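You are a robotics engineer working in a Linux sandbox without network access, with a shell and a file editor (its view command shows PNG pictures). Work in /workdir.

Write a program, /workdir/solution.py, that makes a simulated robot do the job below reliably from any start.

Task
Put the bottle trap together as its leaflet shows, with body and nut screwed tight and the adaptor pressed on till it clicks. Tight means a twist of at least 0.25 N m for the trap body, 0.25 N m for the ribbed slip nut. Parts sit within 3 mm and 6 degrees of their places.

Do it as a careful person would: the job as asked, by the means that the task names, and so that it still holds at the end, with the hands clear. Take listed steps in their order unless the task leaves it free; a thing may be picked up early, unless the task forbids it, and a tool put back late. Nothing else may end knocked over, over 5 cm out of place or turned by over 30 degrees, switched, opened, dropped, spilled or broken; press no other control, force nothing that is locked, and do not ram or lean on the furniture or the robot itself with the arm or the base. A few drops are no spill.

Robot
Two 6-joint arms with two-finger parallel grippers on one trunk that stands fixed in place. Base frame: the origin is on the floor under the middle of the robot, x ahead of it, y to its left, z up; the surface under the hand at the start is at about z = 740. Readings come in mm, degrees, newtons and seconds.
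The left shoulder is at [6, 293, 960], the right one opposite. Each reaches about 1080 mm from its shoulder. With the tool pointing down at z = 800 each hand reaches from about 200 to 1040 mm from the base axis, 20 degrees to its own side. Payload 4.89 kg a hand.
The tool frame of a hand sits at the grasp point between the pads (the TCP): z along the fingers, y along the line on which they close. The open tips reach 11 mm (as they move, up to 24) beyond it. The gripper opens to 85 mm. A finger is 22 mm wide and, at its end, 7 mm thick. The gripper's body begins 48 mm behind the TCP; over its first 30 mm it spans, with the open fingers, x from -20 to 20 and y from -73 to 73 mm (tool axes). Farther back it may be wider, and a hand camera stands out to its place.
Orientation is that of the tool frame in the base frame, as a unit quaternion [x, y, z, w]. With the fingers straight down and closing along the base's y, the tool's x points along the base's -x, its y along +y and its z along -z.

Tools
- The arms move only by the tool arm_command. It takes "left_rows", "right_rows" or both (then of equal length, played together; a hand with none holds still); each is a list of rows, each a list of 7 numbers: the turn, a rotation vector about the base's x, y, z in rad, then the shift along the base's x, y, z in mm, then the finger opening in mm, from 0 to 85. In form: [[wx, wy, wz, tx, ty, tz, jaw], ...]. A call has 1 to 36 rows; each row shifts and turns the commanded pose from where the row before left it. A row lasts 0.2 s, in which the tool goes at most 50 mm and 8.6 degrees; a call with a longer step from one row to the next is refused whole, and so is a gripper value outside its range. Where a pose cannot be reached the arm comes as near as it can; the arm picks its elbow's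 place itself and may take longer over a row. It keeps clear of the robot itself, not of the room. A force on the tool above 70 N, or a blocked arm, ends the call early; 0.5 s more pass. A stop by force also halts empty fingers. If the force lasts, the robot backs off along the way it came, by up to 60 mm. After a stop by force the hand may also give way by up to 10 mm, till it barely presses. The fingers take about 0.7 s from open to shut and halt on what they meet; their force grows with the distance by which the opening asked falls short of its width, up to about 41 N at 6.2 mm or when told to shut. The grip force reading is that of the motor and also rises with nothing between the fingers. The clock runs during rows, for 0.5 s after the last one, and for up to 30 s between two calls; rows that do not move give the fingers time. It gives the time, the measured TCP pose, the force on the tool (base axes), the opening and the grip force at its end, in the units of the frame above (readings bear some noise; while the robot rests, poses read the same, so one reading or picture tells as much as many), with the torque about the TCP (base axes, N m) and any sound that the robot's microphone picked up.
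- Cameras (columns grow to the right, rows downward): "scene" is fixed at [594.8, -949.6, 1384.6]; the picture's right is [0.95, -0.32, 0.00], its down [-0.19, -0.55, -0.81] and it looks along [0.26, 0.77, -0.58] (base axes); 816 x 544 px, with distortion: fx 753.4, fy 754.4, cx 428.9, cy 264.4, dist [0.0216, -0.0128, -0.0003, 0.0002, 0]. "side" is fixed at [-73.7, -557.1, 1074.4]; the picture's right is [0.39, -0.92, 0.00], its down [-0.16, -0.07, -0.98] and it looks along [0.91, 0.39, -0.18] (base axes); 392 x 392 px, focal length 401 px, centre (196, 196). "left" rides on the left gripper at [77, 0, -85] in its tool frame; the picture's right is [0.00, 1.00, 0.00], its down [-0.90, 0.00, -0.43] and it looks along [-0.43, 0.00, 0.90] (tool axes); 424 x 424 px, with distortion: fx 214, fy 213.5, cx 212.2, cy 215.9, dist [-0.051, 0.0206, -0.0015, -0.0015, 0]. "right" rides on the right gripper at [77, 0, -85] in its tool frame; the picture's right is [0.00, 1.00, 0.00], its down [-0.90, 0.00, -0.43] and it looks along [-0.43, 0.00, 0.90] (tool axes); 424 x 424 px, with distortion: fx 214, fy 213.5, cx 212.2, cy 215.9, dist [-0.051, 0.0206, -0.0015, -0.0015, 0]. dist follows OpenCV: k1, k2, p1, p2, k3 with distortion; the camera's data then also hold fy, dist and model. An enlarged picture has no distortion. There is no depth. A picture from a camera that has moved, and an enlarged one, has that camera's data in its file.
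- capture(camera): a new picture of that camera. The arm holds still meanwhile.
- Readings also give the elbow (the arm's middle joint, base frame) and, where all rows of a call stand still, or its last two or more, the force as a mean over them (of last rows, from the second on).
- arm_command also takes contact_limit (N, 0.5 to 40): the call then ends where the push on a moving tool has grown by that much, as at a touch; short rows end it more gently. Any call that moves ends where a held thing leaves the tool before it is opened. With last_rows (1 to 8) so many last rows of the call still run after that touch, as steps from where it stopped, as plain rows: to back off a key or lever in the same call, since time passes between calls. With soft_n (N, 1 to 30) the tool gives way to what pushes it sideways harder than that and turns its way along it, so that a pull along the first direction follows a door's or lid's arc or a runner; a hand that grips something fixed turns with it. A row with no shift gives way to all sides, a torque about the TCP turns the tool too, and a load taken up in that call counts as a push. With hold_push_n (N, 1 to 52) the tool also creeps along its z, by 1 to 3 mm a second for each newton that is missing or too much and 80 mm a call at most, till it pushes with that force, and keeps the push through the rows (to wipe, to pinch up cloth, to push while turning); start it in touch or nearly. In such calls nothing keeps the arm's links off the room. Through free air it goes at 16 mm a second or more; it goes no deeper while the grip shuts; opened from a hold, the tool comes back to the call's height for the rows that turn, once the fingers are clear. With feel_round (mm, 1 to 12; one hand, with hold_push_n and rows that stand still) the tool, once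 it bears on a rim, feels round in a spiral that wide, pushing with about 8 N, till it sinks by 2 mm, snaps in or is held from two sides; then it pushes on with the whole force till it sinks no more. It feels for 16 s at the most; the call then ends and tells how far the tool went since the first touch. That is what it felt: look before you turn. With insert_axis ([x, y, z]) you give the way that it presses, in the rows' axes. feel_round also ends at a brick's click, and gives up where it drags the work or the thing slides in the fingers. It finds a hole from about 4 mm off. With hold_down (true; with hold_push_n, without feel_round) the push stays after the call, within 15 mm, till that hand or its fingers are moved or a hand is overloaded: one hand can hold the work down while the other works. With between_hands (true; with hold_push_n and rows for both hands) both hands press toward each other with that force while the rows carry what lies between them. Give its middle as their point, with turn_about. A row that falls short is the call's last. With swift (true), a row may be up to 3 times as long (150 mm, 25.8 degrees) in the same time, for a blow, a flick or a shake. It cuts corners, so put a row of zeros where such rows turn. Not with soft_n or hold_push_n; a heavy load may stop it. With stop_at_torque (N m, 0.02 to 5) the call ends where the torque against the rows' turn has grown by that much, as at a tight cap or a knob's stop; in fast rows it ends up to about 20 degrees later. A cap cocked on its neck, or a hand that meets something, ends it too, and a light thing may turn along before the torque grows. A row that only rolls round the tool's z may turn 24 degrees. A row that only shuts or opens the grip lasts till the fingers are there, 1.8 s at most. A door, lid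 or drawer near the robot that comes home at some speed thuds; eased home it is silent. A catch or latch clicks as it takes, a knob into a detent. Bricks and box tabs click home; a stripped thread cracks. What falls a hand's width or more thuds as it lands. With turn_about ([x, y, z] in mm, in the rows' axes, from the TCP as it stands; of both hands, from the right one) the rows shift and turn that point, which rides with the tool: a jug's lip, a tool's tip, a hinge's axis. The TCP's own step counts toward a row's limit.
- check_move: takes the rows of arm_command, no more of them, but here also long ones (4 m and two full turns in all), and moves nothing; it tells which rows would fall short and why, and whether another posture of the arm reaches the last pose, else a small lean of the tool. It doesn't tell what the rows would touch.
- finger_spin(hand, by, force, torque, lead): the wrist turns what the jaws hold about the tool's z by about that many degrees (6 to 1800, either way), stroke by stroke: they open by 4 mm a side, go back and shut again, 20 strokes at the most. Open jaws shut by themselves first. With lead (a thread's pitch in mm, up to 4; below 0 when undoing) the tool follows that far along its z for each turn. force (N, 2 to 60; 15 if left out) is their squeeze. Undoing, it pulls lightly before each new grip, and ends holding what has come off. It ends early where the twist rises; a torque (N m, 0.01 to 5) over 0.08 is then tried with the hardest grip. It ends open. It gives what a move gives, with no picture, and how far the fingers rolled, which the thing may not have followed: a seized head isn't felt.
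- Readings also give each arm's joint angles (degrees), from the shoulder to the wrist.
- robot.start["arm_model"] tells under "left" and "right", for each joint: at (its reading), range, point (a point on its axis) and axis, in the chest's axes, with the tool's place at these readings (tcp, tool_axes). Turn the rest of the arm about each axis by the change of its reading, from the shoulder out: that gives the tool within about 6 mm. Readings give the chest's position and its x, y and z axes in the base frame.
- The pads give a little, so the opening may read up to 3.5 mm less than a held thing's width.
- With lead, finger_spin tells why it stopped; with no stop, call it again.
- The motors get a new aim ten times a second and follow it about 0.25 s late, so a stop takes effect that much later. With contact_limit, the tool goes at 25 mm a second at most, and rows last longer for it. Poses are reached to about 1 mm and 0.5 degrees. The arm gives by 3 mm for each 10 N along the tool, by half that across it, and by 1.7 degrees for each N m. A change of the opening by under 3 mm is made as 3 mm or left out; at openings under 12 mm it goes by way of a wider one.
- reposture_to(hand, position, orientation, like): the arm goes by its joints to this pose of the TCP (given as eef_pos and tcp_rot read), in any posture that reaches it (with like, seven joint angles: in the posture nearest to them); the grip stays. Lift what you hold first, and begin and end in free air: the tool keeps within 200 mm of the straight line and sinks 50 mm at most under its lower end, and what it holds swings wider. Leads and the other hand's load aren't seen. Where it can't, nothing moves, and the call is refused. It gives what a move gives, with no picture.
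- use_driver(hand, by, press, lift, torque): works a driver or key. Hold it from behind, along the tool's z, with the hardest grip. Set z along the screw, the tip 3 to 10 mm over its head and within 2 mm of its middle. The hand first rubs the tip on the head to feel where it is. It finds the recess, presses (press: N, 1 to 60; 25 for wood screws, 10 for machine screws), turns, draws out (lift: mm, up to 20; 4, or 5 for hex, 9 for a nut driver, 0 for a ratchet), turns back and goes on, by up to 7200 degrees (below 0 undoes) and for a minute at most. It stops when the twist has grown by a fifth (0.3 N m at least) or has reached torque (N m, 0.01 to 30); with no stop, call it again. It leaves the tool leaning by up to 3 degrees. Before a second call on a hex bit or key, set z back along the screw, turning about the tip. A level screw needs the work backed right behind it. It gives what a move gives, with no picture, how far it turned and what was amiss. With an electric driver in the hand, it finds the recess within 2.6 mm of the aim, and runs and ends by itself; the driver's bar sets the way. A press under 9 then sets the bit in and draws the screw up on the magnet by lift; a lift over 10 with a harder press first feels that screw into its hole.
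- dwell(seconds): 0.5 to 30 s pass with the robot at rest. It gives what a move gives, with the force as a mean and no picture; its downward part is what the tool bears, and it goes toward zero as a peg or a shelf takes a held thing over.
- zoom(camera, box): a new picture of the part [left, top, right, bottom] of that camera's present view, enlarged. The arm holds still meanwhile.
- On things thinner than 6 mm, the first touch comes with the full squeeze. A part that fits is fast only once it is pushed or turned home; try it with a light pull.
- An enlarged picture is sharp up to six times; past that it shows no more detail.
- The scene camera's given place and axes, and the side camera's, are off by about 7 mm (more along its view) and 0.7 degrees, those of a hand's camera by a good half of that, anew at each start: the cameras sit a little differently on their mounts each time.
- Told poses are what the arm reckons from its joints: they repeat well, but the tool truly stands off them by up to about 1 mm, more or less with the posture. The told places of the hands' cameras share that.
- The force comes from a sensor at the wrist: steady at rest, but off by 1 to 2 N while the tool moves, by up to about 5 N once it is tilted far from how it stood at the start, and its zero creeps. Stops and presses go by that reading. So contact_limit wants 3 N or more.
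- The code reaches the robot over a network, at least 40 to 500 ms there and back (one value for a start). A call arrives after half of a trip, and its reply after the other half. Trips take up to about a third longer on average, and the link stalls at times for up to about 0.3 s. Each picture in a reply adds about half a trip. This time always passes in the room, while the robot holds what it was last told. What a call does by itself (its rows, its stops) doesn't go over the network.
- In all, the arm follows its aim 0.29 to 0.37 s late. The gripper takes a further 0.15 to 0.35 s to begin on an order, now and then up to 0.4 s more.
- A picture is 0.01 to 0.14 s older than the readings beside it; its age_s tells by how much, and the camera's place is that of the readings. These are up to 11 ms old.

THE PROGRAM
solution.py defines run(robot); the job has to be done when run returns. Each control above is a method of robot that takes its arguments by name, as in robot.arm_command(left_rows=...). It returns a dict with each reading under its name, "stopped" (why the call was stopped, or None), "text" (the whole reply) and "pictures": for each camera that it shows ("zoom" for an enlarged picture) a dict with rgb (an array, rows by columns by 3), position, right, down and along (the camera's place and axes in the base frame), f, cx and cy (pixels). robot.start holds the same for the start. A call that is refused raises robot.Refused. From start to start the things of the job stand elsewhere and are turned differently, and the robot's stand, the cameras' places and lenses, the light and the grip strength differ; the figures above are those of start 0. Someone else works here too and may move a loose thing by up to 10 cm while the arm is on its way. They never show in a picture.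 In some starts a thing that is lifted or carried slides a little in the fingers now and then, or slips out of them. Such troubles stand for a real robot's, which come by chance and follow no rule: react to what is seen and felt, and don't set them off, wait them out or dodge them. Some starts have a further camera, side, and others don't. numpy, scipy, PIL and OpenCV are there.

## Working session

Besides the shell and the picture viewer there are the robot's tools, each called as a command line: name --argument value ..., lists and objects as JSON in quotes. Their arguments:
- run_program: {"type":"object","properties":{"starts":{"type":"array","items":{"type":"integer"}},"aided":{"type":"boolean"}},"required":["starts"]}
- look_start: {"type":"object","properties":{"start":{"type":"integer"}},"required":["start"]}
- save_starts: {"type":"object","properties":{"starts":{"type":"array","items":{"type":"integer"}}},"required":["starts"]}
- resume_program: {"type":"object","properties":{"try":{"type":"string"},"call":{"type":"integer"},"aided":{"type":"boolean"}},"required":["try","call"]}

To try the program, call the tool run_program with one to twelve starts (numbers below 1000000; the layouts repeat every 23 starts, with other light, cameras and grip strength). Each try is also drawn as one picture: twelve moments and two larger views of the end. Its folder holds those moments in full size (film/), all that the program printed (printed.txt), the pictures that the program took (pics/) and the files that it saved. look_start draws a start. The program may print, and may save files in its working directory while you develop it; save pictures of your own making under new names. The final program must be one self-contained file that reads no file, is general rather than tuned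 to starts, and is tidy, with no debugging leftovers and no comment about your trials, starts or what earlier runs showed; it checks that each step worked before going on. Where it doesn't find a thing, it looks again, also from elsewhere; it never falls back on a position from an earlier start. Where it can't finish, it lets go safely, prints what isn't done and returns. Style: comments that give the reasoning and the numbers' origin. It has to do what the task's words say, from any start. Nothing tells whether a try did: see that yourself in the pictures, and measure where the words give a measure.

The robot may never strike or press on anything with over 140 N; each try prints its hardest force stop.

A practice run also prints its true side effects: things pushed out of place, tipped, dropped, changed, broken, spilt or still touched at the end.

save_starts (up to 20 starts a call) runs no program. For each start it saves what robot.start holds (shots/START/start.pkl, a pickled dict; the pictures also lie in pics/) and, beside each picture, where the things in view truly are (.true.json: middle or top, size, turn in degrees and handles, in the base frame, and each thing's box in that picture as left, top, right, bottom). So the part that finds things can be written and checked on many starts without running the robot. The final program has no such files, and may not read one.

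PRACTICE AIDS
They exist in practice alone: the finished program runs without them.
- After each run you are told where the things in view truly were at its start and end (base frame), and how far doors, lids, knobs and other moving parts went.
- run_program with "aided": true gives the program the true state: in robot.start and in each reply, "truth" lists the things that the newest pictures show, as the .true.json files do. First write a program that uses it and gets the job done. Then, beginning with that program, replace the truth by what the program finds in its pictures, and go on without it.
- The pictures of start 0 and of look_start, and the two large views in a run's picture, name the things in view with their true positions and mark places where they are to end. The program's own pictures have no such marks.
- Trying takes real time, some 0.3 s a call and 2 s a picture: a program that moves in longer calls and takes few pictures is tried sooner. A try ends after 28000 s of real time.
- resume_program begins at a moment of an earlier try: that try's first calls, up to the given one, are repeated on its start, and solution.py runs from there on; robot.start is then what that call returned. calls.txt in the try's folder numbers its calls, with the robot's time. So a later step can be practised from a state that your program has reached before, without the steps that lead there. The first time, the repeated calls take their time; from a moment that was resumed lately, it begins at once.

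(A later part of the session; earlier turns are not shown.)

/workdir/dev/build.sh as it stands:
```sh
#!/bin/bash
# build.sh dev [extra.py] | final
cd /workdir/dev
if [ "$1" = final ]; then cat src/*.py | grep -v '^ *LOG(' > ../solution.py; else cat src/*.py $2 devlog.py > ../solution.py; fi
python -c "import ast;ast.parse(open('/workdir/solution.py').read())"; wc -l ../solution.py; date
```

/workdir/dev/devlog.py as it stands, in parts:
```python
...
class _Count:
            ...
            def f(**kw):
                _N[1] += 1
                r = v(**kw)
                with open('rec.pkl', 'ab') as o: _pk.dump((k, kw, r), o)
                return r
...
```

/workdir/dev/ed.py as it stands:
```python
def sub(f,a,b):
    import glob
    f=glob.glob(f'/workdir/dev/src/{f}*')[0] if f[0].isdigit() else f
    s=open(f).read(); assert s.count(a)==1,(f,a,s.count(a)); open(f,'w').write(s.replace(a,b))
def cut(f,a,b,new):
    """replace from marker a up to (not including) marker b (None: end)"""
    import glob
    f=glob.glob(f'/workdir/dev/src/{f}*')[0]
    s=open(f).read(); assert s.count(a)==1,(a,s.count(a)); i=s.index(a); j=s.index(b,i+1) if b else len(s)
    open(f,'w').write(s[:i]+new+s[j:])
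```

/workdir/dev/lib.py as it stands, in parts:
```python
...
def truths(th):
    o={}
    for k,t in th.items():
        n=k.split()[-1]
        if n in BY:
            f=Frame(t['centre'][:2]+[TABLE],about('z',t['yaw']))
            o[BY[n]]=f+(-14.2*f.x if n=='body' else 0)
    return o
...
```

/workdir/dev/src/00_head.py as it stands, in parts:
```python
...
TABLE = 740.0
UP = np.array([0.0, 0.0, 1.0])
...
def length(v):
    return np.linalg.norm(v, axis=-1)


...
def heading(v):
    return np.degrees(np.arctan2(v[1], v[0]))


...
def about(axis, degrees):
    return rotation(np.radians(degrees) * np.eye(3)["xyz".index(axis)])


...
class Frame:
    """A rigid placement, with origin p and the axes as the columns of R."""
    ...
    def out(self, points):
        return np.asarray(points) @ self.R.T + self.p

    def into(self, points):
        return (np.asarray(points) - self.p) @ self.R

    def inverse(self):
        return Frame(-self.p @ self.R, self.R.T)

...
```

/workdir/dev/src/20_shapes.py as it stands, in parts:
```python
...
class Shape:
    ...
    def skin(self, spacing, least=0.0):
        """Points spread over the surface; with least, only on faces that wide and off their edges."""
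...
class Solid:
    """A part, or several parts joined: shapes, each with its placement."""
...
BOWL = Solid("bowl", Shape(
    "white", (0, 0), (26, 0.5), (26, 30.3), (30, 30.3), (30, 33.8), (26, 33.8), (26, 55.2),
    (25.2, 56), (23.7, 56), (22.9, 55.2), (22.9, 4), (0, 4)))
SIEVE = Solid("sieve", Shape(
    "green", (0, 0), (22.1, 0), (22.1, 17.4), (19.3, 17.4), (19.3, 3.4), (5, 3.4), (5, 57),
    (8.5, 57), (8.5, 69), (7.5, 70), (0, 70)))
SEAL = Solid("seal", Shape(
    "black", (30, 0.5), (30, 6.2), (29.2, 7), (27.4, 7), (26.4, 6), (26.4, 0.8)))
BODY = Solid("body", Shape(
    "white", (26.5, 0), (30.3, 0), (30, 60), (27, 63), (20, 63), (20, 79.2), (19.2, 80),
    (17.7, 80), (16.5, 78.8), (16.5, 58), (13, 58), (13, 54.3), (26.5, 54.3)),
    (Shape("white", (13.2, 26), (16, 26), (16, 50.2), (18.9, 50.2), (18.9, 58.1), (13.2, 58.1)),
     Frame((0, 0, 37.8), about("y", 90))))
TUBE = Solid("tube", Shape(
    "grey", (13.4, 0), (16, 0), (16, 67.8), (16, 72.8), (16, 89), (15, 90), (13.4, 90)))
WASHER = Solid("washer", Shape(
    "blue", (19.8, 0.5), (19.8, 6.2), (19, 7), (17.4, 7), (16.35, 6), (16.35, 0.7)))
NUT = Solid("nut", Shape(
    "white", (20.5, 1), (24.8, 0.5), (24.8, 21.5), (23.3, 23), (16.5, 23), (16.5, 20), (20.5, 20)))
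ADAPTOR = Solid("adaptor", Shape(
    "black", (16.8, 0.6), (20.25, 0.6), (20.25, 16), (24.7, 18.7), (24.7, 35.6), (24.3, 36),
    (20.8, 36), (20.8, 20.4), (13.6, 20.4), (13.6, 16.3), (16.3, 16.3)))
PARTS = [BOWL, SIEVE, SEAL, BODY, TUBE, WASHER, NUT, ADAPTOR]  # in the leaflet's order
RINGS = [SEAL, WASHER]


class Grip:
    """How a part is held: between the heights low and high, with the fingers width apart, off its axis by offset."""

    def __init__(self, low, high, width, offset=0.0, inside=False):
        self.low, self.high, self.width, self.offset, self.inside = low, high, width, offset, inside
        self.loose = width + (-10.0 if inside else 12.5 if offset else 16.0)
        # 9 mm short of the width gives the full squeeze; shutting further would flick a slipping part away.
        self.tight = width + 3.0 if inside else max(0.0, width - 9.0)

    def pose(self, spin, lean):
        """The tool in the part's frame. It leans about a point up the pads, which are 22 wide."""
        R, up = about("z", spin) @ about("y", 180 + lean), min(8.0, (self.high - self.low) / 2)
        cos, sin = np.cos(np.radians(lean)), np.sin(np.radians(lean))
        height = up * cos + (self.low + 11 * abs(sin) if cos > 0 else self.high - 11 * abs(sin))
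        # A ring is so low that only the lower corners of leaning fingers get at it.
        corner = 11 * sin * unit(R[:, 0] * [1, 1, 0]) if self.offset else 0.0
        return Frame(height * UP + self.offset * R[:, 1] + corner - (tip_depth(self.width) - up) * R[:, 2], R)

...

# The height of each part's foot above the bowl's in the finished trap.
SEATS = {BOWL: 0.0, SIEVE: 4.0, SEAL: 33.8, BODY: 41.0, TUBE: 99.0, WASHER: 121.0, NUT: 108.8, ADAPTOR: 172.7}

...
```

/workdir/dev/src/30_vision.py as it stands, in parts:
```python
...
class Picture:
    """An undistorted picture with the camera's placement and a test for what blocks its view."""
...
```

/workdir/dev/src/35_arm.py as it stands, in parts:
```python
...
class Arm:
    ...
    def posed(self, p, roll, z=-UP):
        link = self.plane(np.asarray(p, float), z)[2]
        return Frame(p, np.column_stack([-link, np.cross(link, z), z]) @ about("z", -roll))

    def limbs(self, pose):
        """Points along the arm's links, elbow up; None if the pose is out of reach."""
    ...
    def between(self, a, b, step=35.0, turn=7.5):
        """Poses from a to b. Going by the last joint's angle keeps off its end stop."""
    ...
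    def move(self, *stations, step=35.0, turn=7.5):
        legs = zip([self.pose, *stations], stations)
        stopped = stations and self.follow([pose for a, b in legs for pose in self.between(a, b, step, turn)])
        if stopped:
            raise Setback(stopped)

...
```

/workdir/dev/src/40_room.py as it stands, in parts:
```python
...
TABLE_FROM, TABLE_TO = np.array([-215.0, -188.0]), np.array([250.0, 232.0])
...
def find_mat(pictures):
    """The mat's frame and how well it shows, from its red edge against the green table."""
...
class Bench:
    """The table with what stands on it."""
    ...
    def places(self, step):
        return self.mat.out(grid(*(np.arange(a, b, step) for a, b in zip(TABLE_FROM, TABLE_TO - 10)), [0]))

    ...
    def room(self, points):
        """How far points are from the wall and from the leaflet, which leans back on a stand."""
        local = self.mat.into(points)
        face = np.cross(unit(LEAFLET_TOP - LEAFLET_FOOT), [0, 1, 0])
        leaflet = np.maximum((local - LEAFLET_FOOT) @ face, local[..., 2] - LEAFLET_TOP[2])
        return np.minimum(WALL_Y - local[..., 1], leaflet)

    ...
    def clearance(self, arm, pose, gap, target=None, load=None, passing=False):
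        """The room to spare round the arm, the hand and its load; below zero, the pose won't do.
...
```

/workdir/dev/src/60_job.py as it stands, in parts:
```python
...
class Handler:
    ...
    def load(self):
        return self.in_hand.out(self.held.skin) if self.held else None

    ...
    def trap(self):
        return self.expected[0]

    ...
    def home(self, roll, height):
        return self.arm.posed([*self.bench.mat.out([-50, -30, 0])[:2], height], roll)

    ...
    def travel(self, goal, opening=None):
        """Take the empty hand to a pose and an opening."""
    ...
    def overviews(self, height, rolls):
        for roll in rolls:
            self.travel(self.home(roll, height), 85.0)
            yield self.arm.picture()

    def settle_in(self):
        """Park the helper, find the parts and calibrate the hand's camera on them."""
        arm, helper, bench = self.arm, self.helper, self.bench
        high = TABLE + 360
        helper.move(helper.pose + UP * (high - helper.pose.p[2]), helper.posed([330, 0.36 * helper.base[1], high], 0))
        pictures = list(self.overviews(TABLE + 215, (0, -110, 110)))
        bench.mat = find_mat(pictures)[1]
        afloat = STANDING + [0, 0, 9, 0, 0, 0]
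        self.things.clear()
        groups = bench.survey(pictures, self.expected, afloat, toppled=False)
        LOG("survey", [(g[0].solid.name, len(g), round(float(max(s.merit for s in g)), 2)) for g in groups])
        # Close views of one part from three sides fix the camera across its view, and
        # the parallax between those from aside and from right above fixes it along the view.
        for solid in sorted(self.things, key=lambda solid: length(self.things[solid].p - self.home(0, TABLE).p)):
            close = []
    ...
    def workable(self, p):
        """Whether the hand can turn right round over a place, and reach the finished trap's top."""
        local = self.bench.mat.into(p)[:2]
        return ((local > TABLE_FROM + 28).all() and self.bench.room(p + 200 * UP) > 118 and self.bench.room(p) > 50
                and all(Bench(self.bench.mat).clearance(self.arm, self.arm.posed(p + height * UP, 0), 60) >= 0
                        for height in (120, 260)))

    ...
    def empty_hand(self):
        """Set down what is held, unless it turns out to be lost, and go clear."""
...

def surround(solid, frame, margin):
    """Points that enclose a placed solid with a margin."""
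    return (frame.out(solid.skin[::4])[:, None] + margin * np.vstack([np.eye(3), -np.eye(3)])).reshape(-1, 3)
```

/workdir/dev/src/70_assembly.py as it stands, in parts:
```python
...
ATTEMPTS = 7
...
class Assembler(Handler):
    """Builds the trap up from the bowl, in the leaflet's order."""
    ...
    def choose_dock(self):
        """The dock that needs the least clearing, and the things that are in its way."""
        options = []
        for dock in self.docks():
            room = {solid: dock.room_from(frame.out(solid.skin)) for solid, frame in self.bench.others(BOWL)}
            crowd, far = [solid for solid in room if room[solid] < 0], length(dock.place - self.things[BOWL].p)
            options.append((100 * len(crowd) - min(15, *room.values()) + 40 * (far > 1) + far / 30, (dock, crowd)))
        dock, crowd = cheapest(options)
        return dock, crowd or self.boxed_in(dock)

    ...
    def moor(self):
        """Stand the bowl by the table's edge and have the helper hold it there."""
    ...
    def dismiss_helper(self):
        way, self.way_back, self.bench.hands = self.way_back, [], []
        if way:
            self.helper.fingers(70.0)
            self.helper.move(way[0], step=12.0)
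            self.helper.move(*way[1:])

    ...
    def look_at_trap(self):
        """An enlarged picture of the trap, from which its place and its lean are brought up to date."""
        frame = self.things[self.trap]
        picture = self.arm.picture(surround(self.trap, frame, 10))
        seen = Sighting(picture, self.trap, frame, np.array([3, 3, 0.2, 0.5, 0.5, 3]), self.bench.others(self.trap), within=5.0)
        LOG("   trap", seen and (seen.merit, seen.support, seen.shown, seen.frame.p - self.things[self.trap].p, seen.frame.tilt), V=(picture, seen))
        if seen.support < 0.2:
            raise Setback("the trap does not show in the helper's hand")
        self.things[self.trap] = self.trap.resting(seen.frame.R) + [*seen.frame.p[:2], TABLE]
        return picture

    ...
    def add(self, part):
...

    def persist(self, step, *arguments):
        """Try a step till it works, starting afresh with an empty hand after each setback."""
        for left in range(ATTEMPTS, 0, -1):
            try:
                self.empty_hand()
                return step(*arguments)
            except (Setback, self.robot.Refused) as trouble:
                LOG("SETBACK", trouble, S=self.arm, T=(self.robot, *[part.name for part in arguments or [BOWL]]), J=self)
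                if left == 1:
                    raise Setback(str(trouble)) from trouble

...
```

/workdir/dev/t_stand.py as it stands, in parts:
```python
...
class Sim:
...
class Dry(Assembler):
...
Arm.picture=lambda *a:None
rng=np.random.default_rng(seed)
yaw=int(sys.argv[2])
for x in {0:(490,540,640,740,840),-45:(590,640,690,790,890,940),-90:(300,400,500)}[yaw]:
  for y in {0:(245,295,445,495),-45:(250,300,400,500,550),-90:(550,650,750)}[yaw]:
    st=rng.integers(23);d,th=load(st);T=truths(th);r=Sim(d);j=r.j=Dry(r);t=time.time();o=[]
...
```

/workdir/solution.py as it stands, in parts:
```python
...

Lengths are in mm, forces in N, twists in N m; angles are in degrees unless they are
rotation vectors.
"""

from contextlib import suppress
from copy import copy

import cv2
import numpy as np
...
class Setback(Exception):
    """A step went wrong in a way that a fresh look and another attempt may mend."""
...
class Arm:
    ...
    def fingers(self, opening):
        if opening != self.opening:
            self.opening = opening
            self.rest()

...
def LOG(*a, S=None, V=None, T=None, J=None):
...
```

View /workdir/runs/035_start91/film.png

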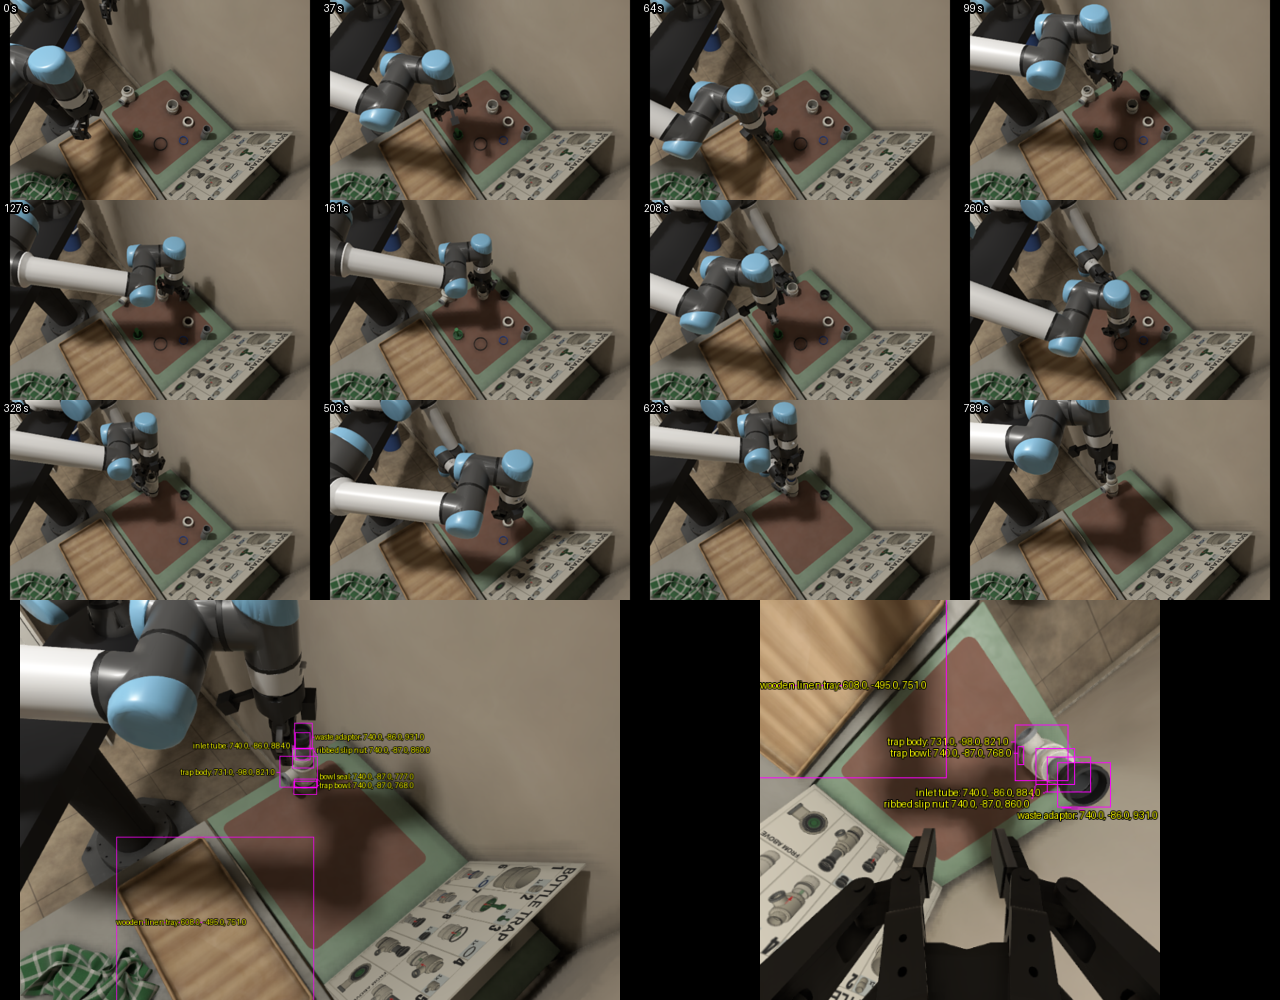

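```bash
cd /workdir/dev; cat lib.py | head -60; cat > t_list.py <<'E'
from lib import *
for st in range(23):
    d,th=load(st)
    m=find_mat([Picture(d['pictures'][n]) for n in('scene','left','right')])[1]
    print(st,round(heading(m.x)),(-m.into(np.zeros(3))[:2]).round(), [ (m.into(d[a+'_eef_pos'])).round() for a in('left','right')])
E
python t_list.py
```

```text
import glob,sys,time,pickle,os
os.environ['OPENBLAS_NUM_THREADS']='1'
from common import load,loadpic,tframe
for _f in sorted(glob.glob('/workdir/dev/src/*.py')): exec(compile(open(_f).read(),_f,'exec'))
LOG=lambda *a,**k:None
np.set_printoptions(precision=2,suppress=True,linewidth=200)
BY={p.name:p for p in PARTS}
def truths(th):
    o={}
    for k,t in th.items():
        n=k.split()[-1]
        if n in BY:
            f=Frame(t['centre'][:2]+[TABLE],about('z',t['yaw']))
            o[BY[n]]=f+(-14.2*f.x if n=='body' else 0)
    return o
def overlay(pic,items,W=600,crop=True,sp=2):
    im=(np.exp(pic.log)-20).clip(0,255)[:,:,::-1]
    qs=[]
    for s,f in items:
        P,q,n=pic.trace(s,f,sp);qs.append((q,in_sight(pic,P,[x for x in items if x[0] is not s])))
    if crop and qs: a=np.vstack([q for q,_ in qs]);lo=a.min(0)-10;hi=a.max(0)+10
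    else: lo=np.zeros(2);hi=pic.size
    k=W/(hi-lo).max();m=(lo+hi)/2
    im=cv2.warpAffine(im,np.array([[k,0,W/2-k*m[0]],[0,k,W/2-k*m[1]]]),(W,W),flags=cv2.INTER_CUBIC).clip(0,255)
    im=(255*(im/255.)**.65).astype(np.uint8)
    for q,ok in qs:
        for (u,v),o in zip(((q-m)*k+W/2).clip(-99,W+99),ok): cv2.circle(im,(int(u*16),int(v*16)),10,(0,255,255) if o else (0,0,255),-1,cv2.LINE_AA,4)
    return im
def sheet(ims,cols,out='/workdir/dev/m1.png'):
    ims=list(ims)
    while len(ims)%cols: ims.append(ims[0]*0)
    cv2.imwrite(out,np.vstack([np.hstack(ims[k:k+cols]) for k in range(0,len(ims),cols)]))
class Fake:
    def __init__(s,start): s.start=start
def boxes_on(im,pic,pose,gap,k=1,n=7):
    for j,(lo,hi) in enumerate(zip(*hand_boxes(gap))):
        if j>=n: break
        for m in (1,-1):
            C=grid(*zip(lo,hi));q=pic.pixels(pose.out(C*[1,m,1]))*k
            for a in range(8):
                for b in (1,2,4):
                    if not a&b and not(lo[1]<0 and b!=2 and not a&2): cv2.line(im,tuple(q[a].astype(int)),tuple(q[a|b].astype(int)),[(0,255,255),(255,0,255),(0,255,0)][j%3],1,cv2.LINE_AA)
    return im
def loadv(run,n):
    d=pickle.load(open(f'{run}/v{n}.pkl','rb'));tool=Frame(*d['tool']);cam=Frame(*d['cam']);eye=tool.into(cam.p)
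    pic=Picture(dict(rgb=d['rgb'],f=d['f'],cx=d['c'][0]+.5,cy=d['c'][1]+.5),cam,lambda P:Hand(d['gap']).hides(tool.into(P),eye))
    sol=BY.get(d['name']) or [j for j in (joined(PARTS[:k]) for k in range(2,9)) if len(j.pieces)==d['n']][0]
    return pic,sol,Frame(*d['frame']),tool,d['gap']
def records(run):
    o=[];f=open(f'{run}/rec.pkl','rb')
    try:
        while True:o.append(pickle.load(f))
    except EOFError: return o
def mount_of(run):
    import re
    R0=pickle.load(open(f'{run}/rec.pkl','rb'))[2];j=Handler(Fake(R0))
    l=[x for x in open(f'{run}/log.txt') if x.startswith('mount')][0];x=np.array(re.search(r'\[(.*?)\]',l).group(1).split(),float)
    j.arm.mount=j.arm.mount@Frame(x[:3],rotation(np.radians(x[3:])));return j
def glances(run):
    j=mount_of(run);a=j.arm
0 -46 [732. 358.] [array([-389.,   85.,  313.]), array([ -91., -273.,  256.])]
1 -45 [795. 464.] [array([-434.,   40.,  296.]), array([ -98., -290.,  308.])]
2 -45 [792. 450.] [array([-476.,   13.,  320.]), array([ -29., -371.,  295.])]
3 -46 [822. 365.] [array([-482.,   80.,  363.]), array([ -64., -384.,  338.])]
4 -45 [738. 453.] [array([-394.,  -10.,  340.]), array([ -22., -291.,  305.])]
5 -46 [780. 356.] [array([-392.,   49.,  287.]), array([-152., -290.,  311.])]
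6 -45 [781. 354.] [array([-390.,   48.,  335.]), array([-130., -330.,  303.])]
7 -45 [741. 354.] [array([-493.,   51.,  264.]), array([-114., -327.,  328.])]
8 -45 [786. 450.] [array([-368.,   44.,  255.]), array([-176., -305.,  362.])]
9 0 [586. 398.] [array([-143.,   74.,  260.]), array([-120., -309.,  296.])]
10 -44 [801. 337.] [array([-437.,  -33.,  364.]), array([ -59., -357.,  268.])]
11 -45 [783. 351.] [array([-450.,  100.,  325.]), array([-174., -272.,  289.])]
12 -45 [730. 444.] [array([-370.,  -15.,  295.]), array([ -66., -461.,  360.])]
13 0 [642. 354.] [array([-290.,   82.,  326.]), array([ -83., -326.,  333.])]
14 0 [538. 346.] [array([-170.,   78.,  305.]), array([  22., -328.,  295.])]
15 -45 [738. 503.] [array([-419.,  -43.,  348.]), array([  15., -326.,  362.])]
16 0 [694. 394.] [array([-382.,   72.,  254.]), array([-134., -371.,  320.])]
17 0 [634. 346.] [array([-215.,   92.,  308.]), array([ -77., -278.,  288.])]
18 -45 [781. 404.] [array([-473.,  -44.,  364.]), array([ -62., -317.,  362.])]
19 -45 [888. 348.] [array([-523.,   78.,  303.]), array([-254., -314.,  352.])]
20 -45 [786. 348.] [array([-424.,   80.,  322.]), array([-101., -304.,  304.])]
21 -45 [789. 356.] [array([-385.,   33.,  320.]), array([   4., -297.,  259.])]
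22 -44 [757. 394.] [array([-326.,   89.,  273.]), array([-133., -329.,  288.])]
```

```bash
cd /workdir/dev; python - <<'E'
s=open('t_stand.py').read()
s=s.replace("0:(490,540,640,740,840)","0:eval(sys.argv[3])").replace("0:(245,295,445,495)","0:eval(sys.argv[4])")
open('t_stand2.py','w').write(s)
E
nproc; for k in 1 2 3 4; do timeout 550 python t_stand2.py $k 0 490,540,590,640,690,740,790 345,395,445 > /tmp/s$k.txt 2>&1 & done; wait; cat /tmp/s[1-4].txt | sort
```

```text
2
490 345 far525 l !!!!!! there is no place that both hands reach
490 345 far590 l !!!!!! there is no place that both hands reach
490 345 far642 l !!!!!! there is no place that both hands reach
490 345 far643 l !!!!!! there is no place that both hands reach
490 395 far540 l !!!!!! there is no place that both hands reach
490 395 far544 l !!!!!! there is no place that both hands reach
490 395 far573 l !!!!!! there is no place that both hands reach
490 395 far588 l !!!!!! there is no place that both hands reach
490 445 far553 l !!!!!! there is no place that both hands reach
490 445 far561 l !!!!!! there is no place that both hands reach
490 445 far606 l !!!!!! there is no place that both hands reach
490 445 far607 l !!!!!! there is no place that both hands reach
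540 345 far595 l bowl0 dock-117/40 seal8 body24
540 345 far633 l adaptor0 bowl0 dock-99/40 sieve32 seal24 body8
540 345 far648 l bowl8 dock-107/40 seal24 seal0 seal0 seal0 seal0 !!!!!! the seal cannot be gripped straight
540 345 far657 l bowl0 dock-90/40 sieve24 body16 washer24 nut8 nut8 nut8 nut8 nut8 !!!!!! the nut cannot be gripped straight
540 395 far594 l bowl0 dock-117/40 seal8 body16
540 395 far650 l bowl0 dock-117/50 seal0 tube24
540 395 far660 l bowl0 dock-135/39 sieve8 washer16
540 395 far686 l bowl0 dock-126/40 sieve8 seal16
540 445 far608 l body0 bowl0 dock-126/40 washer8
540 445 far663 l adaptor0 bowl0 !!!!!! there is no place to set the bowl down
540 445 far663 l adaptor0 bowl0 !!!!!! there is no place to set the bowl down
540 445 far663 l body8 bowl0 !!!!!! there is no place to set the bowl down
590 345 far624 l sieve0 adaptor0 bowl0 dock-117/24 body8
590 345 far690 l adaptor0 bowl0 dock-45/40 sieve8 seal8 body16
590 345 far702 l body0 bowl0 dock-90/40 tube8 nut8 adaptor24
590 345 far737 l adaptor0 bowl0 dock-45/40 seal8 tube24
590 395 far639 l bowl0 dock-36/50 nut8
590 395 far644 l bowl0 dock-117/40 seal8 body24
590 395 far650 l adaptor0 bowl0 dock-81/40 body8
590 395 far712 l body0 bowl8 dock-36/49 sieve16
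590 445 far621 l sieve0 bowl0 dock-72/50
590 445 far660 l seal0 bowl8 dock-98/50
590 445 far700 l bowl0 dock-117/39 sieve16 body8 washer16
590 445 far706 l bowl0 dock-117/50 seal0 tube24
640 345 far696 l adaptor0 bowl0 dock-81/40 body16 washer0
640 345 far705 l seal0 bowl16 dock-98/40 sieve8
640 345 far772 l body0 bowl16 dock-44/40 sieve24
640 345 far772 l body0 bowl16 dock-44/40 sieve24
640 395 far706 l seal0 bowl16 dock-98/39 sieve8
640 395 far721 l adaptor0 bowl0 dock-99/40 sieve32 seal24 body8
640 395 far742 l adaptor0 bowl0 dock-45/50 sieve8 seal0 body16
640 395 far771 l bowl0 dock-45/50 seal8 tube16
640 445 far687 l bowl0 dock-81/50 adaptor16
640 445 far768 l adaptor0 bowl8 dock-98/50 seal16
640 445 far776 l bowl0 dock-126/39 sieve16 seal16
640 445 far776 l bowl0 dock-126/39 sieve16 seal16
690 345 far779 l adaptor0 bowl0 dock-117/25 sieve32 seal32 body8
690 345 far780 l bowl0 dock-45/40 seal8 body8 washer32 nut32
690 345 far780 l bowl0 dock-45/40 seal8 body8 washer32 nut32
690 345 far802 l body0 bowl0 dock-90/40 tube8 nut8 adaptor24
690 395 far785 l bowl8 dock-107/40 seal24
690 395 far792 l adaptor0 bowl0 dock-45/50 sieve8 seal0 body16
690 395 far809 l bowl0 dock-135/40 sieve16 washer16
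690 395 far820 l bowl0 dock-45/49 seal8 tube16
690 445 far764 l adaptor0 bowl0 dock-117/39 sieve24 seal24
690 445 far800 l bowl0 dock-117/40 sieve16 body16 washer16
690 445 far802 l body0 bowl8 dock-72/50 sieve16
690 445 far805 l seal0 bowl0 dock-135/50 washer16
740 345 far795 l bowl0 dock-54/40 nut16
740 345 far813 l body0 bowl0 dock-54/40 seal0 washer24
740 345 far864 l bowl0 dock-135/24 sieve16 washer24
740 345 far892 l !!!!!! the arm has no clear way
740 395 far836 l bowl0 dock-54/49 seal8 body8 washer32 nut32
740 395 far861 l bowl0 dock-72/50 body8 tube16 adaptor8
740 395 far867 l adaptor0 bowl0 dock-117/40 body16 nut8
740 395 far867 l adaptor0 bowl0 dock-117/40 body16 nut8
740 445 far854 l seal0 bowl0 dock-135/49 washer16
```

```bash
cd /workdir/dev; python - <<'E'
s=open('t_stand.py').read()
a=s.index("rng=np.random")
s=s[:a]+'''
def setup(st,x,y,yaw):
    d,th=load(st);T=truths(th);r=Sim(d);j=r.j=Dry(r)
    R=about('z',yaw);new=Frame(R@[x,y,TABLE],R);T={k:new@j.bench.mat.inverse()@f for k,f in T.items()};j.bench.mat=new
    j.arm,j.helper=sorted((j.arm,j.helper),key=lambda a:length(a.base-new.p));j.things.update(T)
    return j
x,y,yaw=eval(sys.argv[2])
for st in eval(sys.argv[3]):
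    o=[];j=setup(st,x,y,yaw)
    try:
        j.helper.move(j.helper.posed([330,.36*j.helper.base[1],1100],0));j.travel(j.home(0,950));j.moor();o.append('dock%+d/%d'%(j.bench.mat.into(j.things[BOWL].p)[1],heading(j.helper.pose.z@j.bench.mat.R)))
        for part in PARTS[1:]: j.add(part)
        j.travel(j.home(0,TABLE+330))
    except Setback as e:
        o.append('!!!!!! '+str(e))
        o.append({k.name:j.bench.mat.into(f.p)[:2].round() for k,f in j.things.items()})
        if len(sys.argv)>4:
            import traceback;traceback.print_exc()
            P=j.bench.places(20.);W=np.array([j.workable(p) for p in P]).reshape(-1,len(np.arange(TABLE_FROM[1],TABLE_TO[1]-10,20)))
            for xx,row in zip(np.arange(TABLE_FROM[0],999,20),W): print('%5d'%xx,''.join('#' if w else '.' for w in row))
    print(st,j.arm.side[0],*o,flush=True)
'''
open('t_stand2.py','w').write(s)
E
(timeout 560 python t_stand2.py 0 540,345,0 'range(0,12)' > /tmp/a.txt 2>&1 &  timeout 560 python t_stand2.py 0 540,345,0 'range(12,23)' > /tmp/b.txt 2>&1; wait); cat /tmp/a.txt /tmp/b.txt
```

```text
0 l bowl0 dock-135/40 seal0 tube32
1 l bowl0 dock-45/40 nut8
2 l adaptor0 bowl0 dock-81/40 body8
3 l body0 bowl0 dock-54/40 seal0 washer16 adaptor8
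4 l bowl0 dock-135/40 sieve16 washer16
5 l bowl0 dock-90/40 sieve24 body16 washer24 nut8 nut8 nut8 nut8 nut8 !!!!!! the nut cannot be gripped straight {'adaptor': array([-94.,  58.]), 'trap': array([-163.,  -90.]), 'nut': array([-175.,  112.])}
6 l adaptor0 bowl0 dock-99/40 sieve32 seal24 body8
7 l seal0 bowl16 dock-98/40 sieve8 seal0 seal0 seal0 seal0 seal0 !!!!!! the seal cannot be gripped straight {'tube': array([ 91., -88.]), 'washer': array([ -33., -101.]), 'body': array([125.,  58.]), 'nut': array([ 16., -10.]), 'adaptor': array([-86.,  58.]), 'trap': array([-163.,  -99.]), 'seal': array([-175.,   92.])}
8 l bowl0 dock-81/40 seal0 seal0 seal0 seal0 seal0 !!!!!! the seal cannot be gripped straight {'tube': array([-103., -141.]), 'washer': array([107., -27.]), 'body': array([85., 71.]), 'nut': array([-105.,  -10.]), 'adaptor': array([-129.,  167.]), 'trap': array([-163.,  -81.]), 'seal': array([-175.,   72.])}
9 l !!!!!! the arm has no clear way {'bowl': array([ 88., -75.]), 'sieve': array([-125.,  170.]), 'seal': array([ 26., 158.]), 'tube': array([13., 14.]), 'washer': array([ 191., -120.]), 'body': array([144.,  79.]), 'nut': array([-53.,  57.]), 'adaptor': array([-108.,  -34.])}
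10 l sieve0 adaptor0 bowl0 dock-99/40 body8
11 l bowl8 dock-107/40 seal24 seal0 seal0 seal0 seal0 !!!!!! the seal cannot be gripped straight {'tube': array([124.,  41.]), 'washer': array([-141.,   -1.]), 'body': array([146., -95.]), 'nut': array([-31.,   1.]), 'adaptor': array([-81.,  76.]), 'trap': array([-163., -108.]), 'seal': array([-175.,   92.])}
12 l bowl0 dock-63/40 body8 tube16
13 l body0 bowl16 dock-44/40 sieve16
14 l bowl0 dock-45/40 seal0 washer32 nut32
15 l adaptor0 bowl0 dock-117/39 body16
16 l adaptor0 bowl8 dock-98/39 seal24
17 l bowl0 dock-45/40 sieve8 seal16
18 l adaptor0 bowl0 dock-45/40 seal8 tube24
19 l adaptor0 bowl0 dock-45/40 sieve8 seal0 body16
20 l seal0 bowl0 dock-134/40 seal0 washer16
21 l bowl0 dock-117/40 seal8 body24
22 l body8 bowl0 dock-90/40 tube8 nut8 adaptor24
```

```bash
cd /workdir/dev; python - <<'E'
s=open('t_stand2.py').read()
a=s.index("x,y,yaw=eval")
open('t_stand3.py','w').write(s[:a]+'''
o=[];j=setup(9,540,345,0);a=j.arm;B=Bench(j.bench.mat)
print([round(B.clearance(a,p,85),1) for p in [a.pose]+a.between(a.pose,j.home(0,950),25,15)])
for loc in ((-175,92),(-175,112),(-175,72),(-163,-90),(-163,-135)):
    p=j.bench.mat.out([*loc,0])
    print(loc,[(h,round(B.clearance(a,a.posed(p+h*UP,0),60),1),(lambda l:None if l is None else round(B.room(l).min()-70))(a.limbs(a.posed(p+h*UP,0)))) for h in (25,45,65,120,260)])
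j=setup(9,540,445,0);a=j.arm;B=Bench(j.bench.mat)
for loc in ((-163,-90),(-163,-135),(-179,-135),(-179,-90)):
    p=j.bench.mat.out([*loc,0])
    print(loc,[(h,round(B.clearance(a,a.posed(p+h*UP,0),60),1),(lambda l:None if l is None else round(B.room(l).min()-70))(a.limbs(a.posed(p+h*UP,0)))) for h in (25,45,65,120,260)])
''')
E
python t_stand3.py 0; for s in 9 32 55 78; do ls -d ../runs/*_start$s 2>/dev/null; done; python - <<'E'
import pickle,glob
for r in sorted(glob.glob('/workdir/runs/03[1-5]*')):
    try: d=pickle.load(open(r+'/rec.pkl','rb'))[2]
    except Exception as e: continue
    n=int(r.split('start')[1].split('_')[0]);print(n%23,n,d['left_eef_pos'],d['right_eef_pos'])
E
```

```text
[np.float64(-17.7), np.float64(-4.6), np.float64(8.9), np.float64(22.8), np.float64(37.3), np.float64(52.3), np.float64(67.9), np.float64(84.1)]
(-175, 92) [(25, -inf, None), (45, -inf, None), (65, -inf, None), (120, np.float64(20.1), 20), (260, np.float64(20.1), 20)]
(-175, 112) [(25, -inf, None), (45, -inf, None), (65, -inf, None), (120, np.float64(9.5), 10), (260, np.float64(9.5), 10)]
(-175, 72) [(25, -inf, None), (45, -inf, None), (65, -inf, None), (120, np.float64(30.5), 31), (260, np.float64(30.5), 31)]
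(-163, -90) [(25, np.float64(37.8), 115), (45, np.float64(57.8), 112), (65, np.float64(77.8), 109), (120, np.float64(102.1), 102), (260, np.float64(92.5), 93)]
(-163, -135) [(25, np.float64(37.8), 130), (45, np.float64(57.8), 124), (65, np.float64(77.8), 117), (120, np.float64(102.4), 102), (260, np.float64(80.3), 80)]
(-163, -90) [(25, -inf, None), (45, np.float64(57.8), 163), (65, np.float64(77.8), 163), (120, np.float64(132.8), 163), (260, np.float64(152.2), 163)]
(-163, -135) [(25, np.float64(37.8), 190), (45, np.float64(57.8), 190), (65, np.float64(77.8), 190), (120, np.float64(132.8), 190), (260, np.float64(172.3), 190)]
(-179, -135) [(25, -inf, None), (45, np.float64(57.8), 191), (65, np.float64(77.8), 191), (120, np.float64(132.8), 191), (260, np.float64(171.8), 191)]
(-179, -90) [(25, -inf, None), (45, -inf, None), (65, -inf, None), (120, np.float64(132.8), 164), (260, np.float64(150.5), 164)]
../runs/015_start9
../runs/021_start9
../runs/032_start55
0 46 [560.2, 10.2, 1071.8] [525.0, -501.4, 1022.4]
1 47 [553.6, 89.4, 1084.8] [605.3, -446.2, 1049.4]
2 48 [590.8, 69.4, 1057.8] [646.7, -413.4, 1028.1]
4 50 [597.7, 154.7, 1096.1] [612.3, -451.7, 1098.7]
5 51 [559.8, 33.4, 1071.7] [545.9, -564.1, 1060.1]
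6 52 [560.6, 12.9, 1046.2] [531.0, -515.9, 1059.9]
8 54 [551.2, 100.5, 1020.9] [544.9, -347.3, 1062.3]
9 55 [322.7, 458.6, 1079.0] [381.7, 70.9, 1077.2]
10 56 [473.3, -28.7, 1103.7] [500.3, -563.2, 1054.2]
11 57 [464.7, 95.5, 1056.4] [500.7, -330.4, 1048.2]
12 58 [557.5, 55.0, 1053.5] [537.9, -461.2, 1024.2]
13 59 [336.7, 447.9, 1094.3] [469.3, 69.3, 1075.2]
16 62 [449.2, 465.1, 1017.7] [554.4, 81.7, 1003.6]
18 64 [595.2, 47.0, 1000.6] [508.9, -500.7, 1022.8]
19 65 [558.6, 48.4, 1060.8] [580.4, -505.7, 1095.0]
20 66 [560.6, 4.7, 1035.0] [458.7, -523.1, 1087.8]
21 67 [558.9, 35.4, 1097.3] [482.3, -473.1, 1004.0]
22 68 [556.6, 69.1, 1046.9] [568.5, -558.9, 1092.1]
0 69 [556.4, 64.2, 1025.7] [549.0, -540.5, 1000.8]
3 72 [555.5, 75.5, 1008.9] [535.3, -530.3, 1062.3]
4 73 [548.7, 115.5, 1016.0] [620.4, -438.7, 1100.8]
7 76 [554.4, 85.0, 1002.9] [619.1, -439.4, 1017.9]
8 77 [590.1, 163.9, 1089.4] [497.2, -424.0, 1060.8]
11 80 [557.9, 53.3, 1051.7] [605.9, -428.3, 1059.6]
14 83 [336.6, 447.9, 1009.7] [558.5, 48.5, 1062.3]
15 84 [588.8, 166.7, 1094.5] [585.4, -437.0, 998.1]
17 86 [389.5, 402.4, 1038.8] [559.1, 44.1, 1050.9]
18 87 [560.3, 20.8, 1090.6] [477.5, -466.3, 1020.1]
19 88 [559.8, 30.2, 1048.2] [581.1, -470.7, 1063.8]
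20 89 [559.7, -30.9, 1066.0] [594.0, -476.4, 1101.9]
21 90 [559.4, 35.1, 1082.2] [541.0, -574.7, 1020.5]
22 91 [554.7, 80.6, 1058.4] [608.7, -409.0, 1020.9]
0 92 [473.3, 29.4, 1104.1] [571.3, -461.4, 1031.1]
```

```bash
cd /workdir/dev; cp -r src src_old4; python - <<'E'
from ed import *
sub('60','''"""Whether the hand can turn right round over a place, and reach the finished trap's top."""''','''"""Whether the hand can turn right round over a place, from a ring's height to the finished trap's."""''')
sub('60','for height in (120, 260)))','for height in (25, 120, 260)))')
sub('60','''        pictures = list(self.overviews(TABLE + 215, (0, -110, 110)))
''','''        arm.move(self.home(0, TABLE + 215))  # This leads away from the wall, however close to it the arm stands.
        pictures = list(self.overviews(TABLE + 215, (0, -110, 110)))
''')
E
sed -i 's/j.travel(j.home(0,950));j.moor/j.arm.move(j.home(0,950));j.moor/' t_stand2.py
(timeout 560 python t_stand2.py 0 540,345,0 'range(0,23)' > /tmp/a.txt 2>&1 &  timeout 560 python t_stand2.py 0 540,445,0 'range(0,23)' > /tmp/b.txt 2>&1; wait); cat /tmp/a.txt /tmp/b.txt
```

```text
0 l bowl0 dock-135/40 seal0 tube32
1 l bowl0 dock-45/40 nut8
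2 l adaptor0 bowl0 dock-81/40 body8
3 l body0 bowl0 dock-54/40 seal0 washer16 adaptor8
4 l bowl0 dock-135/40 sieve16 washer16
5 l bowl0 dock-90/40 sieve24 body16 washer24 nut8
6 l adaptor0 bowl0 dock-99/40 sieve32 seal24 body8
7 l seal0 bowl16 dock-98/40 sieve8
8 l bowl0 dock-81/40 seal0 adaptor16
9 l bowl0 dock-126/39 sieve16 seal24 body8
10 l sieve0 adaptor0 bowl0 dock-99/40 body8
11 l bowl8 dock-107/40 seal24
12 l bowl0 dock-63/40 body8 tube16
13 l body0 bowl16 dock-44/40 sieve16
14 l bowl0 dock-45/40 seal0 washer32 nut32
15 l adaptor0 bowl0 dock-117/39 body16
16 l adaptor0 bowl8 dock-98/39 seal24
17 l bowl0 dock-45/40 sieve8 seal16
18 l adaptor0 bowl0 dock-45/40 seal8 tube24
19 l adaptor0 bowl0 dock-45/40 sieve8 seal0 body16
20 l seal0 bowl0 dock-134/40 washer16
21 l bowl0 dock-117/40 seal8 body24
22 l body8 bowl0 dock-81/40 tube8 nut8 adaptor24
0 l bowl0 dock-135/40 tube16
1 l bowl0 dock-135/40
2 l adaptor0 bowl0 dock-126/40 body8
3 l body0 bowl0 dock-126/40 washer8
4 l bowl0 dock-135/39 washer8
5 l bowl0 dock-126/40 sieve8 body8 washer8 nut8
6 l adaptor0 bowl0 dock-126/40 sieve24 seal16
7 l seal0 bowl0 dock-125/40
8 l tube0 bowl0 dock-126/40 adaptor8
9 l bowl0 dock-126/40 sieve8 seal8
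10 l sieve0 adaptor0 bowl0 dock-126/40
11 l bowl0 dock-126/40 seal8
12 l bowl0 dock-135/39 tube8
13 l body0 bowl8 dock-125/40 sieve8
14 l bowl0 dock-134/39 washer24 nut16
15 l adaptor0 bowl0 dock-126/40 body16
16 l adaptor0 bowl0 dock-126/40 seal8
17 l adaptor0 bowl0 dock-126/40 seal8
18 l adaptor0 bowl0 dock-125/40 tube16
19 l adaptor0 bowl0 dock-126/39 body8
20 l seal0 bowl0 dock-134/40 washer8
21 l bowl0 dock-126/40 body16
22 l body8 bowl0 dock-126/39 adaptor8
```

```bash
cd /workdir/dev; sed -i 's/j.travel(j.home(0,950));j.moor/j.arm.move(j.home(0,950));j.moor/' t_plan.py; sed -n '44,80p' t_plan.py; (for s in 1 3 5 7; do python t_plan.py $s; done > /tmp/a.txt 2>&1 &  for s in 2 4 6 8; do python t_plan.py $s; done > /tmp/b.txt 2>&1; wait); cat /tmp/a.txt /tmp/b.txt | wc -l; grep -h '!!!\|Error' /tmp/a.txt /tmp/b.txt
```

```text
Arm.picture=lambda *a:None
for st in map(int,sys.argv[2:]) if len(sys.argv)>2 else range(23):
    d,th=load(st);T=truths(th);r=Sim(d);j=r.j=Dry(r);j.things.update(T);t=time.time();o=[]
    rng=np.random.default_rng([seed,st])
    for _ in range(200 if seed else 0):
        p=PARTS[rng.integers(8)];f=j.things[p]+np.r_[rng.normal(size=2)*40,0]
        if (abs(j.bench.mat.into(f.p)[:2])<MAT_HALF).all() and length(f.p[:2])<1060 and all(length(f.p-g.p)>p.reach+q.reach+10 for q,g in j.bench.others(p)):
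            j.things[p]=f
            if rng.random()<.3: break
    def topple(part):
        for _ in range(500):
            R=about('z',rng.uniform(0,360))@(about('x',180) if rng.random()<.15 and part in (NUT,ADAPTOR) else part.lying()@about('z',rng.choice([-78,78])))
            f=part.resting(R);f=f+(j.bench.mat.out([rng.uniform(-200,250),rng.uniform(-185,244),0])-f.at(part.height/2)*[1,1,0]);P=f.out(part.skin)
            if j.bench.room(P).min()>0 and all(length((P[::3,None]-g.out(q.skin)[::3])[...,:2]).min()>5 for q,g in j.bench.others(part)):
                j.things[part]=f;o.append('\n   <%s %d %d y%d t%d>'%(part.name,*j.bench.mat.into(f.at(part.height/2))[:2],heading(f.z@j.bench.mat.R),f.tilt));return
    try:
        j.helper.move(j.helper.posed([330,.36*j.helper.base[1],1100],0));j.arm.move(j.home(0,950));j.moor();o.append('dock%+d/%d r%d t%d'%(j.bench.mat.into(j.things[BOWL].p)[1],heading(j.helper.pose.z@j.bench.mat.R),j.helper.roll(j.helper.pose),j.bench.off_table(j.helper.limbs(j.helper.pose)).min()))
        for part in PARTS[1:]:
            if seed>=100 and part not in RINGS:
                f0=j.things[part];topple(part)
                try: j.add(part);continue
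                except Setback as e: o.append('!!!!!! '+str(e));j.held=None;j.arm.fingers(70);j.withdraw();j.things[part]=f0
            j.add(part)
        j.travel(j.home(0,TABLE+330))
    except Setback as e: o.append('!!!!!! '+str(e))
    print(st,j.arm.side[0],*o,'| %.0fs cpu %.0f'%(r.t,time.time()-t),flush=True)
Still running in the background as job /tmp/bash_jobs.1000/7ff12ca8ec15 (pid 7465).
```

```bash
cat /tmp/a.txt /tmp/b.txt | wc -l; grep -h '!!!\|Error' /tmp/a.txt /tmp/b.txt; tail -n 5 /tmp/a.txt
```

```text
139
19 r bowl0 dock+26/0 r-2 t180 sieve24 | 291s cpu 14
20 r seal0 bowl0 dock-18/0 r-1 t180 body8 | 318s cpu 17
21 r bowl0 dock-116/0 r0 t180 body8 | 296s cpu 16
22 r bowl0 dock+63/0 r-4 t180 tube16 | 300s cpu 15
0 r bowl0 dock-125/0 r0 t180 tube16 | 303s cpu 15
```

```bash
cd /workdir/dev; python - <<'E'
from ed import *
sub('00','''Lengths are in mm, forces in N, twists in N m; angles are in degrees unless they are
rotation vectors.
''','''The parts are solids of revolution, found by fitting their edges to the hand camera's
pictures. The arm that is nearer to the mat stands the bowl by the table's edge, where the
other arm, the helper, holds it against the twist. Sieve, seal, body, tube, washer, nut
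and adaptor then go on in that order, each checked by sight or by touch. When a part has
been moved, has slipped or has not gone home, it is looked for afresh and its step repeated.

Lengths are in mm, forces in N, twists in N m; angles are in degrees unless they are
rotation vectors.
''')
sub('20','''RINGS = [SEAL, WASHER]

''','''RINGS = [SEAL, WASHER]

# The height of each part's foot above the bowl's in the finished trap: where its section bears on those below.
SEATS = {BOWL: 0.0, SIEVE: 4.0, SEAL: 33.8, BODY: 41.0, TUBE: 99.0, WASHER: 121.0, NUT: 108.8, ADAPTOR: 172.7}


def joined(parts):
    """The trap as far as it is built from these parts."""
    return Solid("trap", *[(shape, place + SEATS[part] * UP) for part in parts for shape, place in part.pieces])


def surround(solid, frame, margin):
    """Points that enclose a placed solid with a margin."""
    return (frame.out(solid.skin[::4])[:, None] + margin * np.vstack([np.eye(3), -np.eye(3)])).reshape(-1, 3)


# ---------------------------------------------------------------------------
# Grips
# ---------------------------------------------------------------------------
''')
s=open('src/20_shapes.py').read()
k=s.rindex("\n# The height of each part's foot above the bowl's in the finished trap.")
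open('src/20_shapes.py','w').write(s[:k])
s=open('src/60_job.py').read()
k=s.rindex("\n\ndef surround")
open('src/60_job.py','w').write(s[:k])
sub('70','min(15, *room.values())','min([15, *room.values()])')
s=open('src/70_assembly.py').read()
s=s.replace("the trap does not show in the helper's hand","the trap does not show in its place")
k=s.index("    def persist(self")
s=s[:k]+'''    def release(self):
        """Have the helper let go, and see that the trap stands by itself."""
        self.arm.fingers(70.0)
        self.dismiss_helper()
        self.look_at_trap()

    def persist(self, step):
        """Try a step till it works, starting afresh with an empty hand after each setback."""
        for left in range(ATTEMPTS, 0, -1):
            try:
                self.empty_hand()
                return step()
            except (Setback, self.robot.Refused) as trouble:
                LOG("SETBACK", trouble, S=self.arm, T=(self.robot, *[part.name for part in getattr(step, "args", [BOWL])]), J=self)
                if left == 1:
                    raise Setback(str(trouble)) from trouble

    def stand_back(self):
        """Get both hands clear, whatever else has gone wrong."""
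        for step in (self.empty_hand, lambda: self.travel(self.home(0, TABLE + 330)), self.dismiss_helper):
            for _ in range(2):
                with suppress(Setback, self.robot.Refused):
                    step()
                    break


def run(robot):
    job = Assembler(robot)
    to_do = [("find the parts", job.settle_in), ("hold the bowl", job.moor),
             *((f"fit the {part.name}", partial(job.add, part)) for part in PARTS[1:]),
             ("leave the trap standing", job.release)]
    try:
        while to_do:
            job.persist(to_do[0][1])
            del to_do[0]
    except Setback as trouble:
        print(f"Not done: {', '.join(words for words, _ in to_do)}. Reason: {trouble}.")
    finally:
        job.stand_back()
'''
open('src/70_assembly.py','w').write(s)
sub('00','from copy import copy\n','from copy import copy\nfrom functools import partial\n')
E
./build.sh final; awk 'length>120{print FILENAME": "FNR": "length": "$0}' ../solution.py; python -m pyflakes ../solution.py 2>&1 | head; python - <<'E'
import ast,re,collections
src=open('/workdir/solution.py').read();t=ast.parse(src)
words=collections.Counter(re.findall(r'[A-Za-z_]\w*',src))
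names=collections.Counter()
for n in ast.walk(t):
    if isinstance(n,ast.Name) and isinstance(n.ctx,ast.Load): names[n.id]+=1
    if isinstance(n,ast.Attribute) and isinstance(n.ctx,ast.Load): names[n.attr]+=1
for n in ast.walk(t):
    if isinstance(n,(ast.FunctionDef,ast.ClassDef)) and not names[n.name] and not n.name.startswith('__'): print('unused def',n.name)
    if isinstance(n,ast.Attribute) and isinstance(n.ctx,ast.Store) and not names[n.attr]: print('unused attr',n.attr)
    if isinstance(n,ast.FunctionDef):
        st={m.id for m in ast.walk(n) if isinstance(m,ast.Name) and isinstance(m.ctx,ast.Store)}|{a.arg for a in n.args.args}
        ld={m.id for m in ast.walk(n) if isinstance(m,ast.Name) and isinstance(m.ctx,ast.Load)}
        if st-ld-{'_'}: print(n.name,st-ld-{'_'})
for n in t.body:
    if isinstance(n,ast.Assign):
        for m in ast.walk(n.targets[0]):
            if isinstance(m,ast.Name) and not names[m.id]: print('unused const',m.id)
E
```

```text
1733 ../solution.py
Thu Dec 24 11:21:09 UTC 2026
../solution.py: 370: 124:         near = shown & (length(np.cross(unit(points - picture.camera.p), middle)) < np.hypot(solid.reach, solid.height / 2))
../solution.py: 770: 123:             errors = [weight @ ((pose @ mount(x)).out(s.picture.camera.into(s.frame.p)) - [*x[6 + 2 * k:8 + 2 * k], TABLE])
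../solution.py: 854: 125:                 group = [s for s in seen if length(s.frame.p - sighting.frame.p) < 20 and s.frame.z @ sighting.frame.z > 0.9]
../solution.py: 964: 122:                 if angle(pose.z, -UP) > MOST_LEAN - 3 or lift * -pose.z[2] > 4.5:  # On a lying part few spins are of use.
../solution.py: 1080: 122:             while height < self.ceiling and self.spare([self.levelled(pose, height)] * 2, arm.gap, passing=True) < -SLACK:
../solution.py: 1498: 128:         seen = Sighting(picture, self.trap, frame, np.array([3, 3, 0.2, 0.5, 0.5, 3]), self.bench.others(self.trap), within=5.0)
../solution.py: 1509: 127:         self.travel(cheapest([(abs(arm.roll(pose) - arm.roll(arm.pose)) + 400 * (self.bench.clearance(arm, pose, arm.gap) < 5),
python3.13: No module named pyflakes
```

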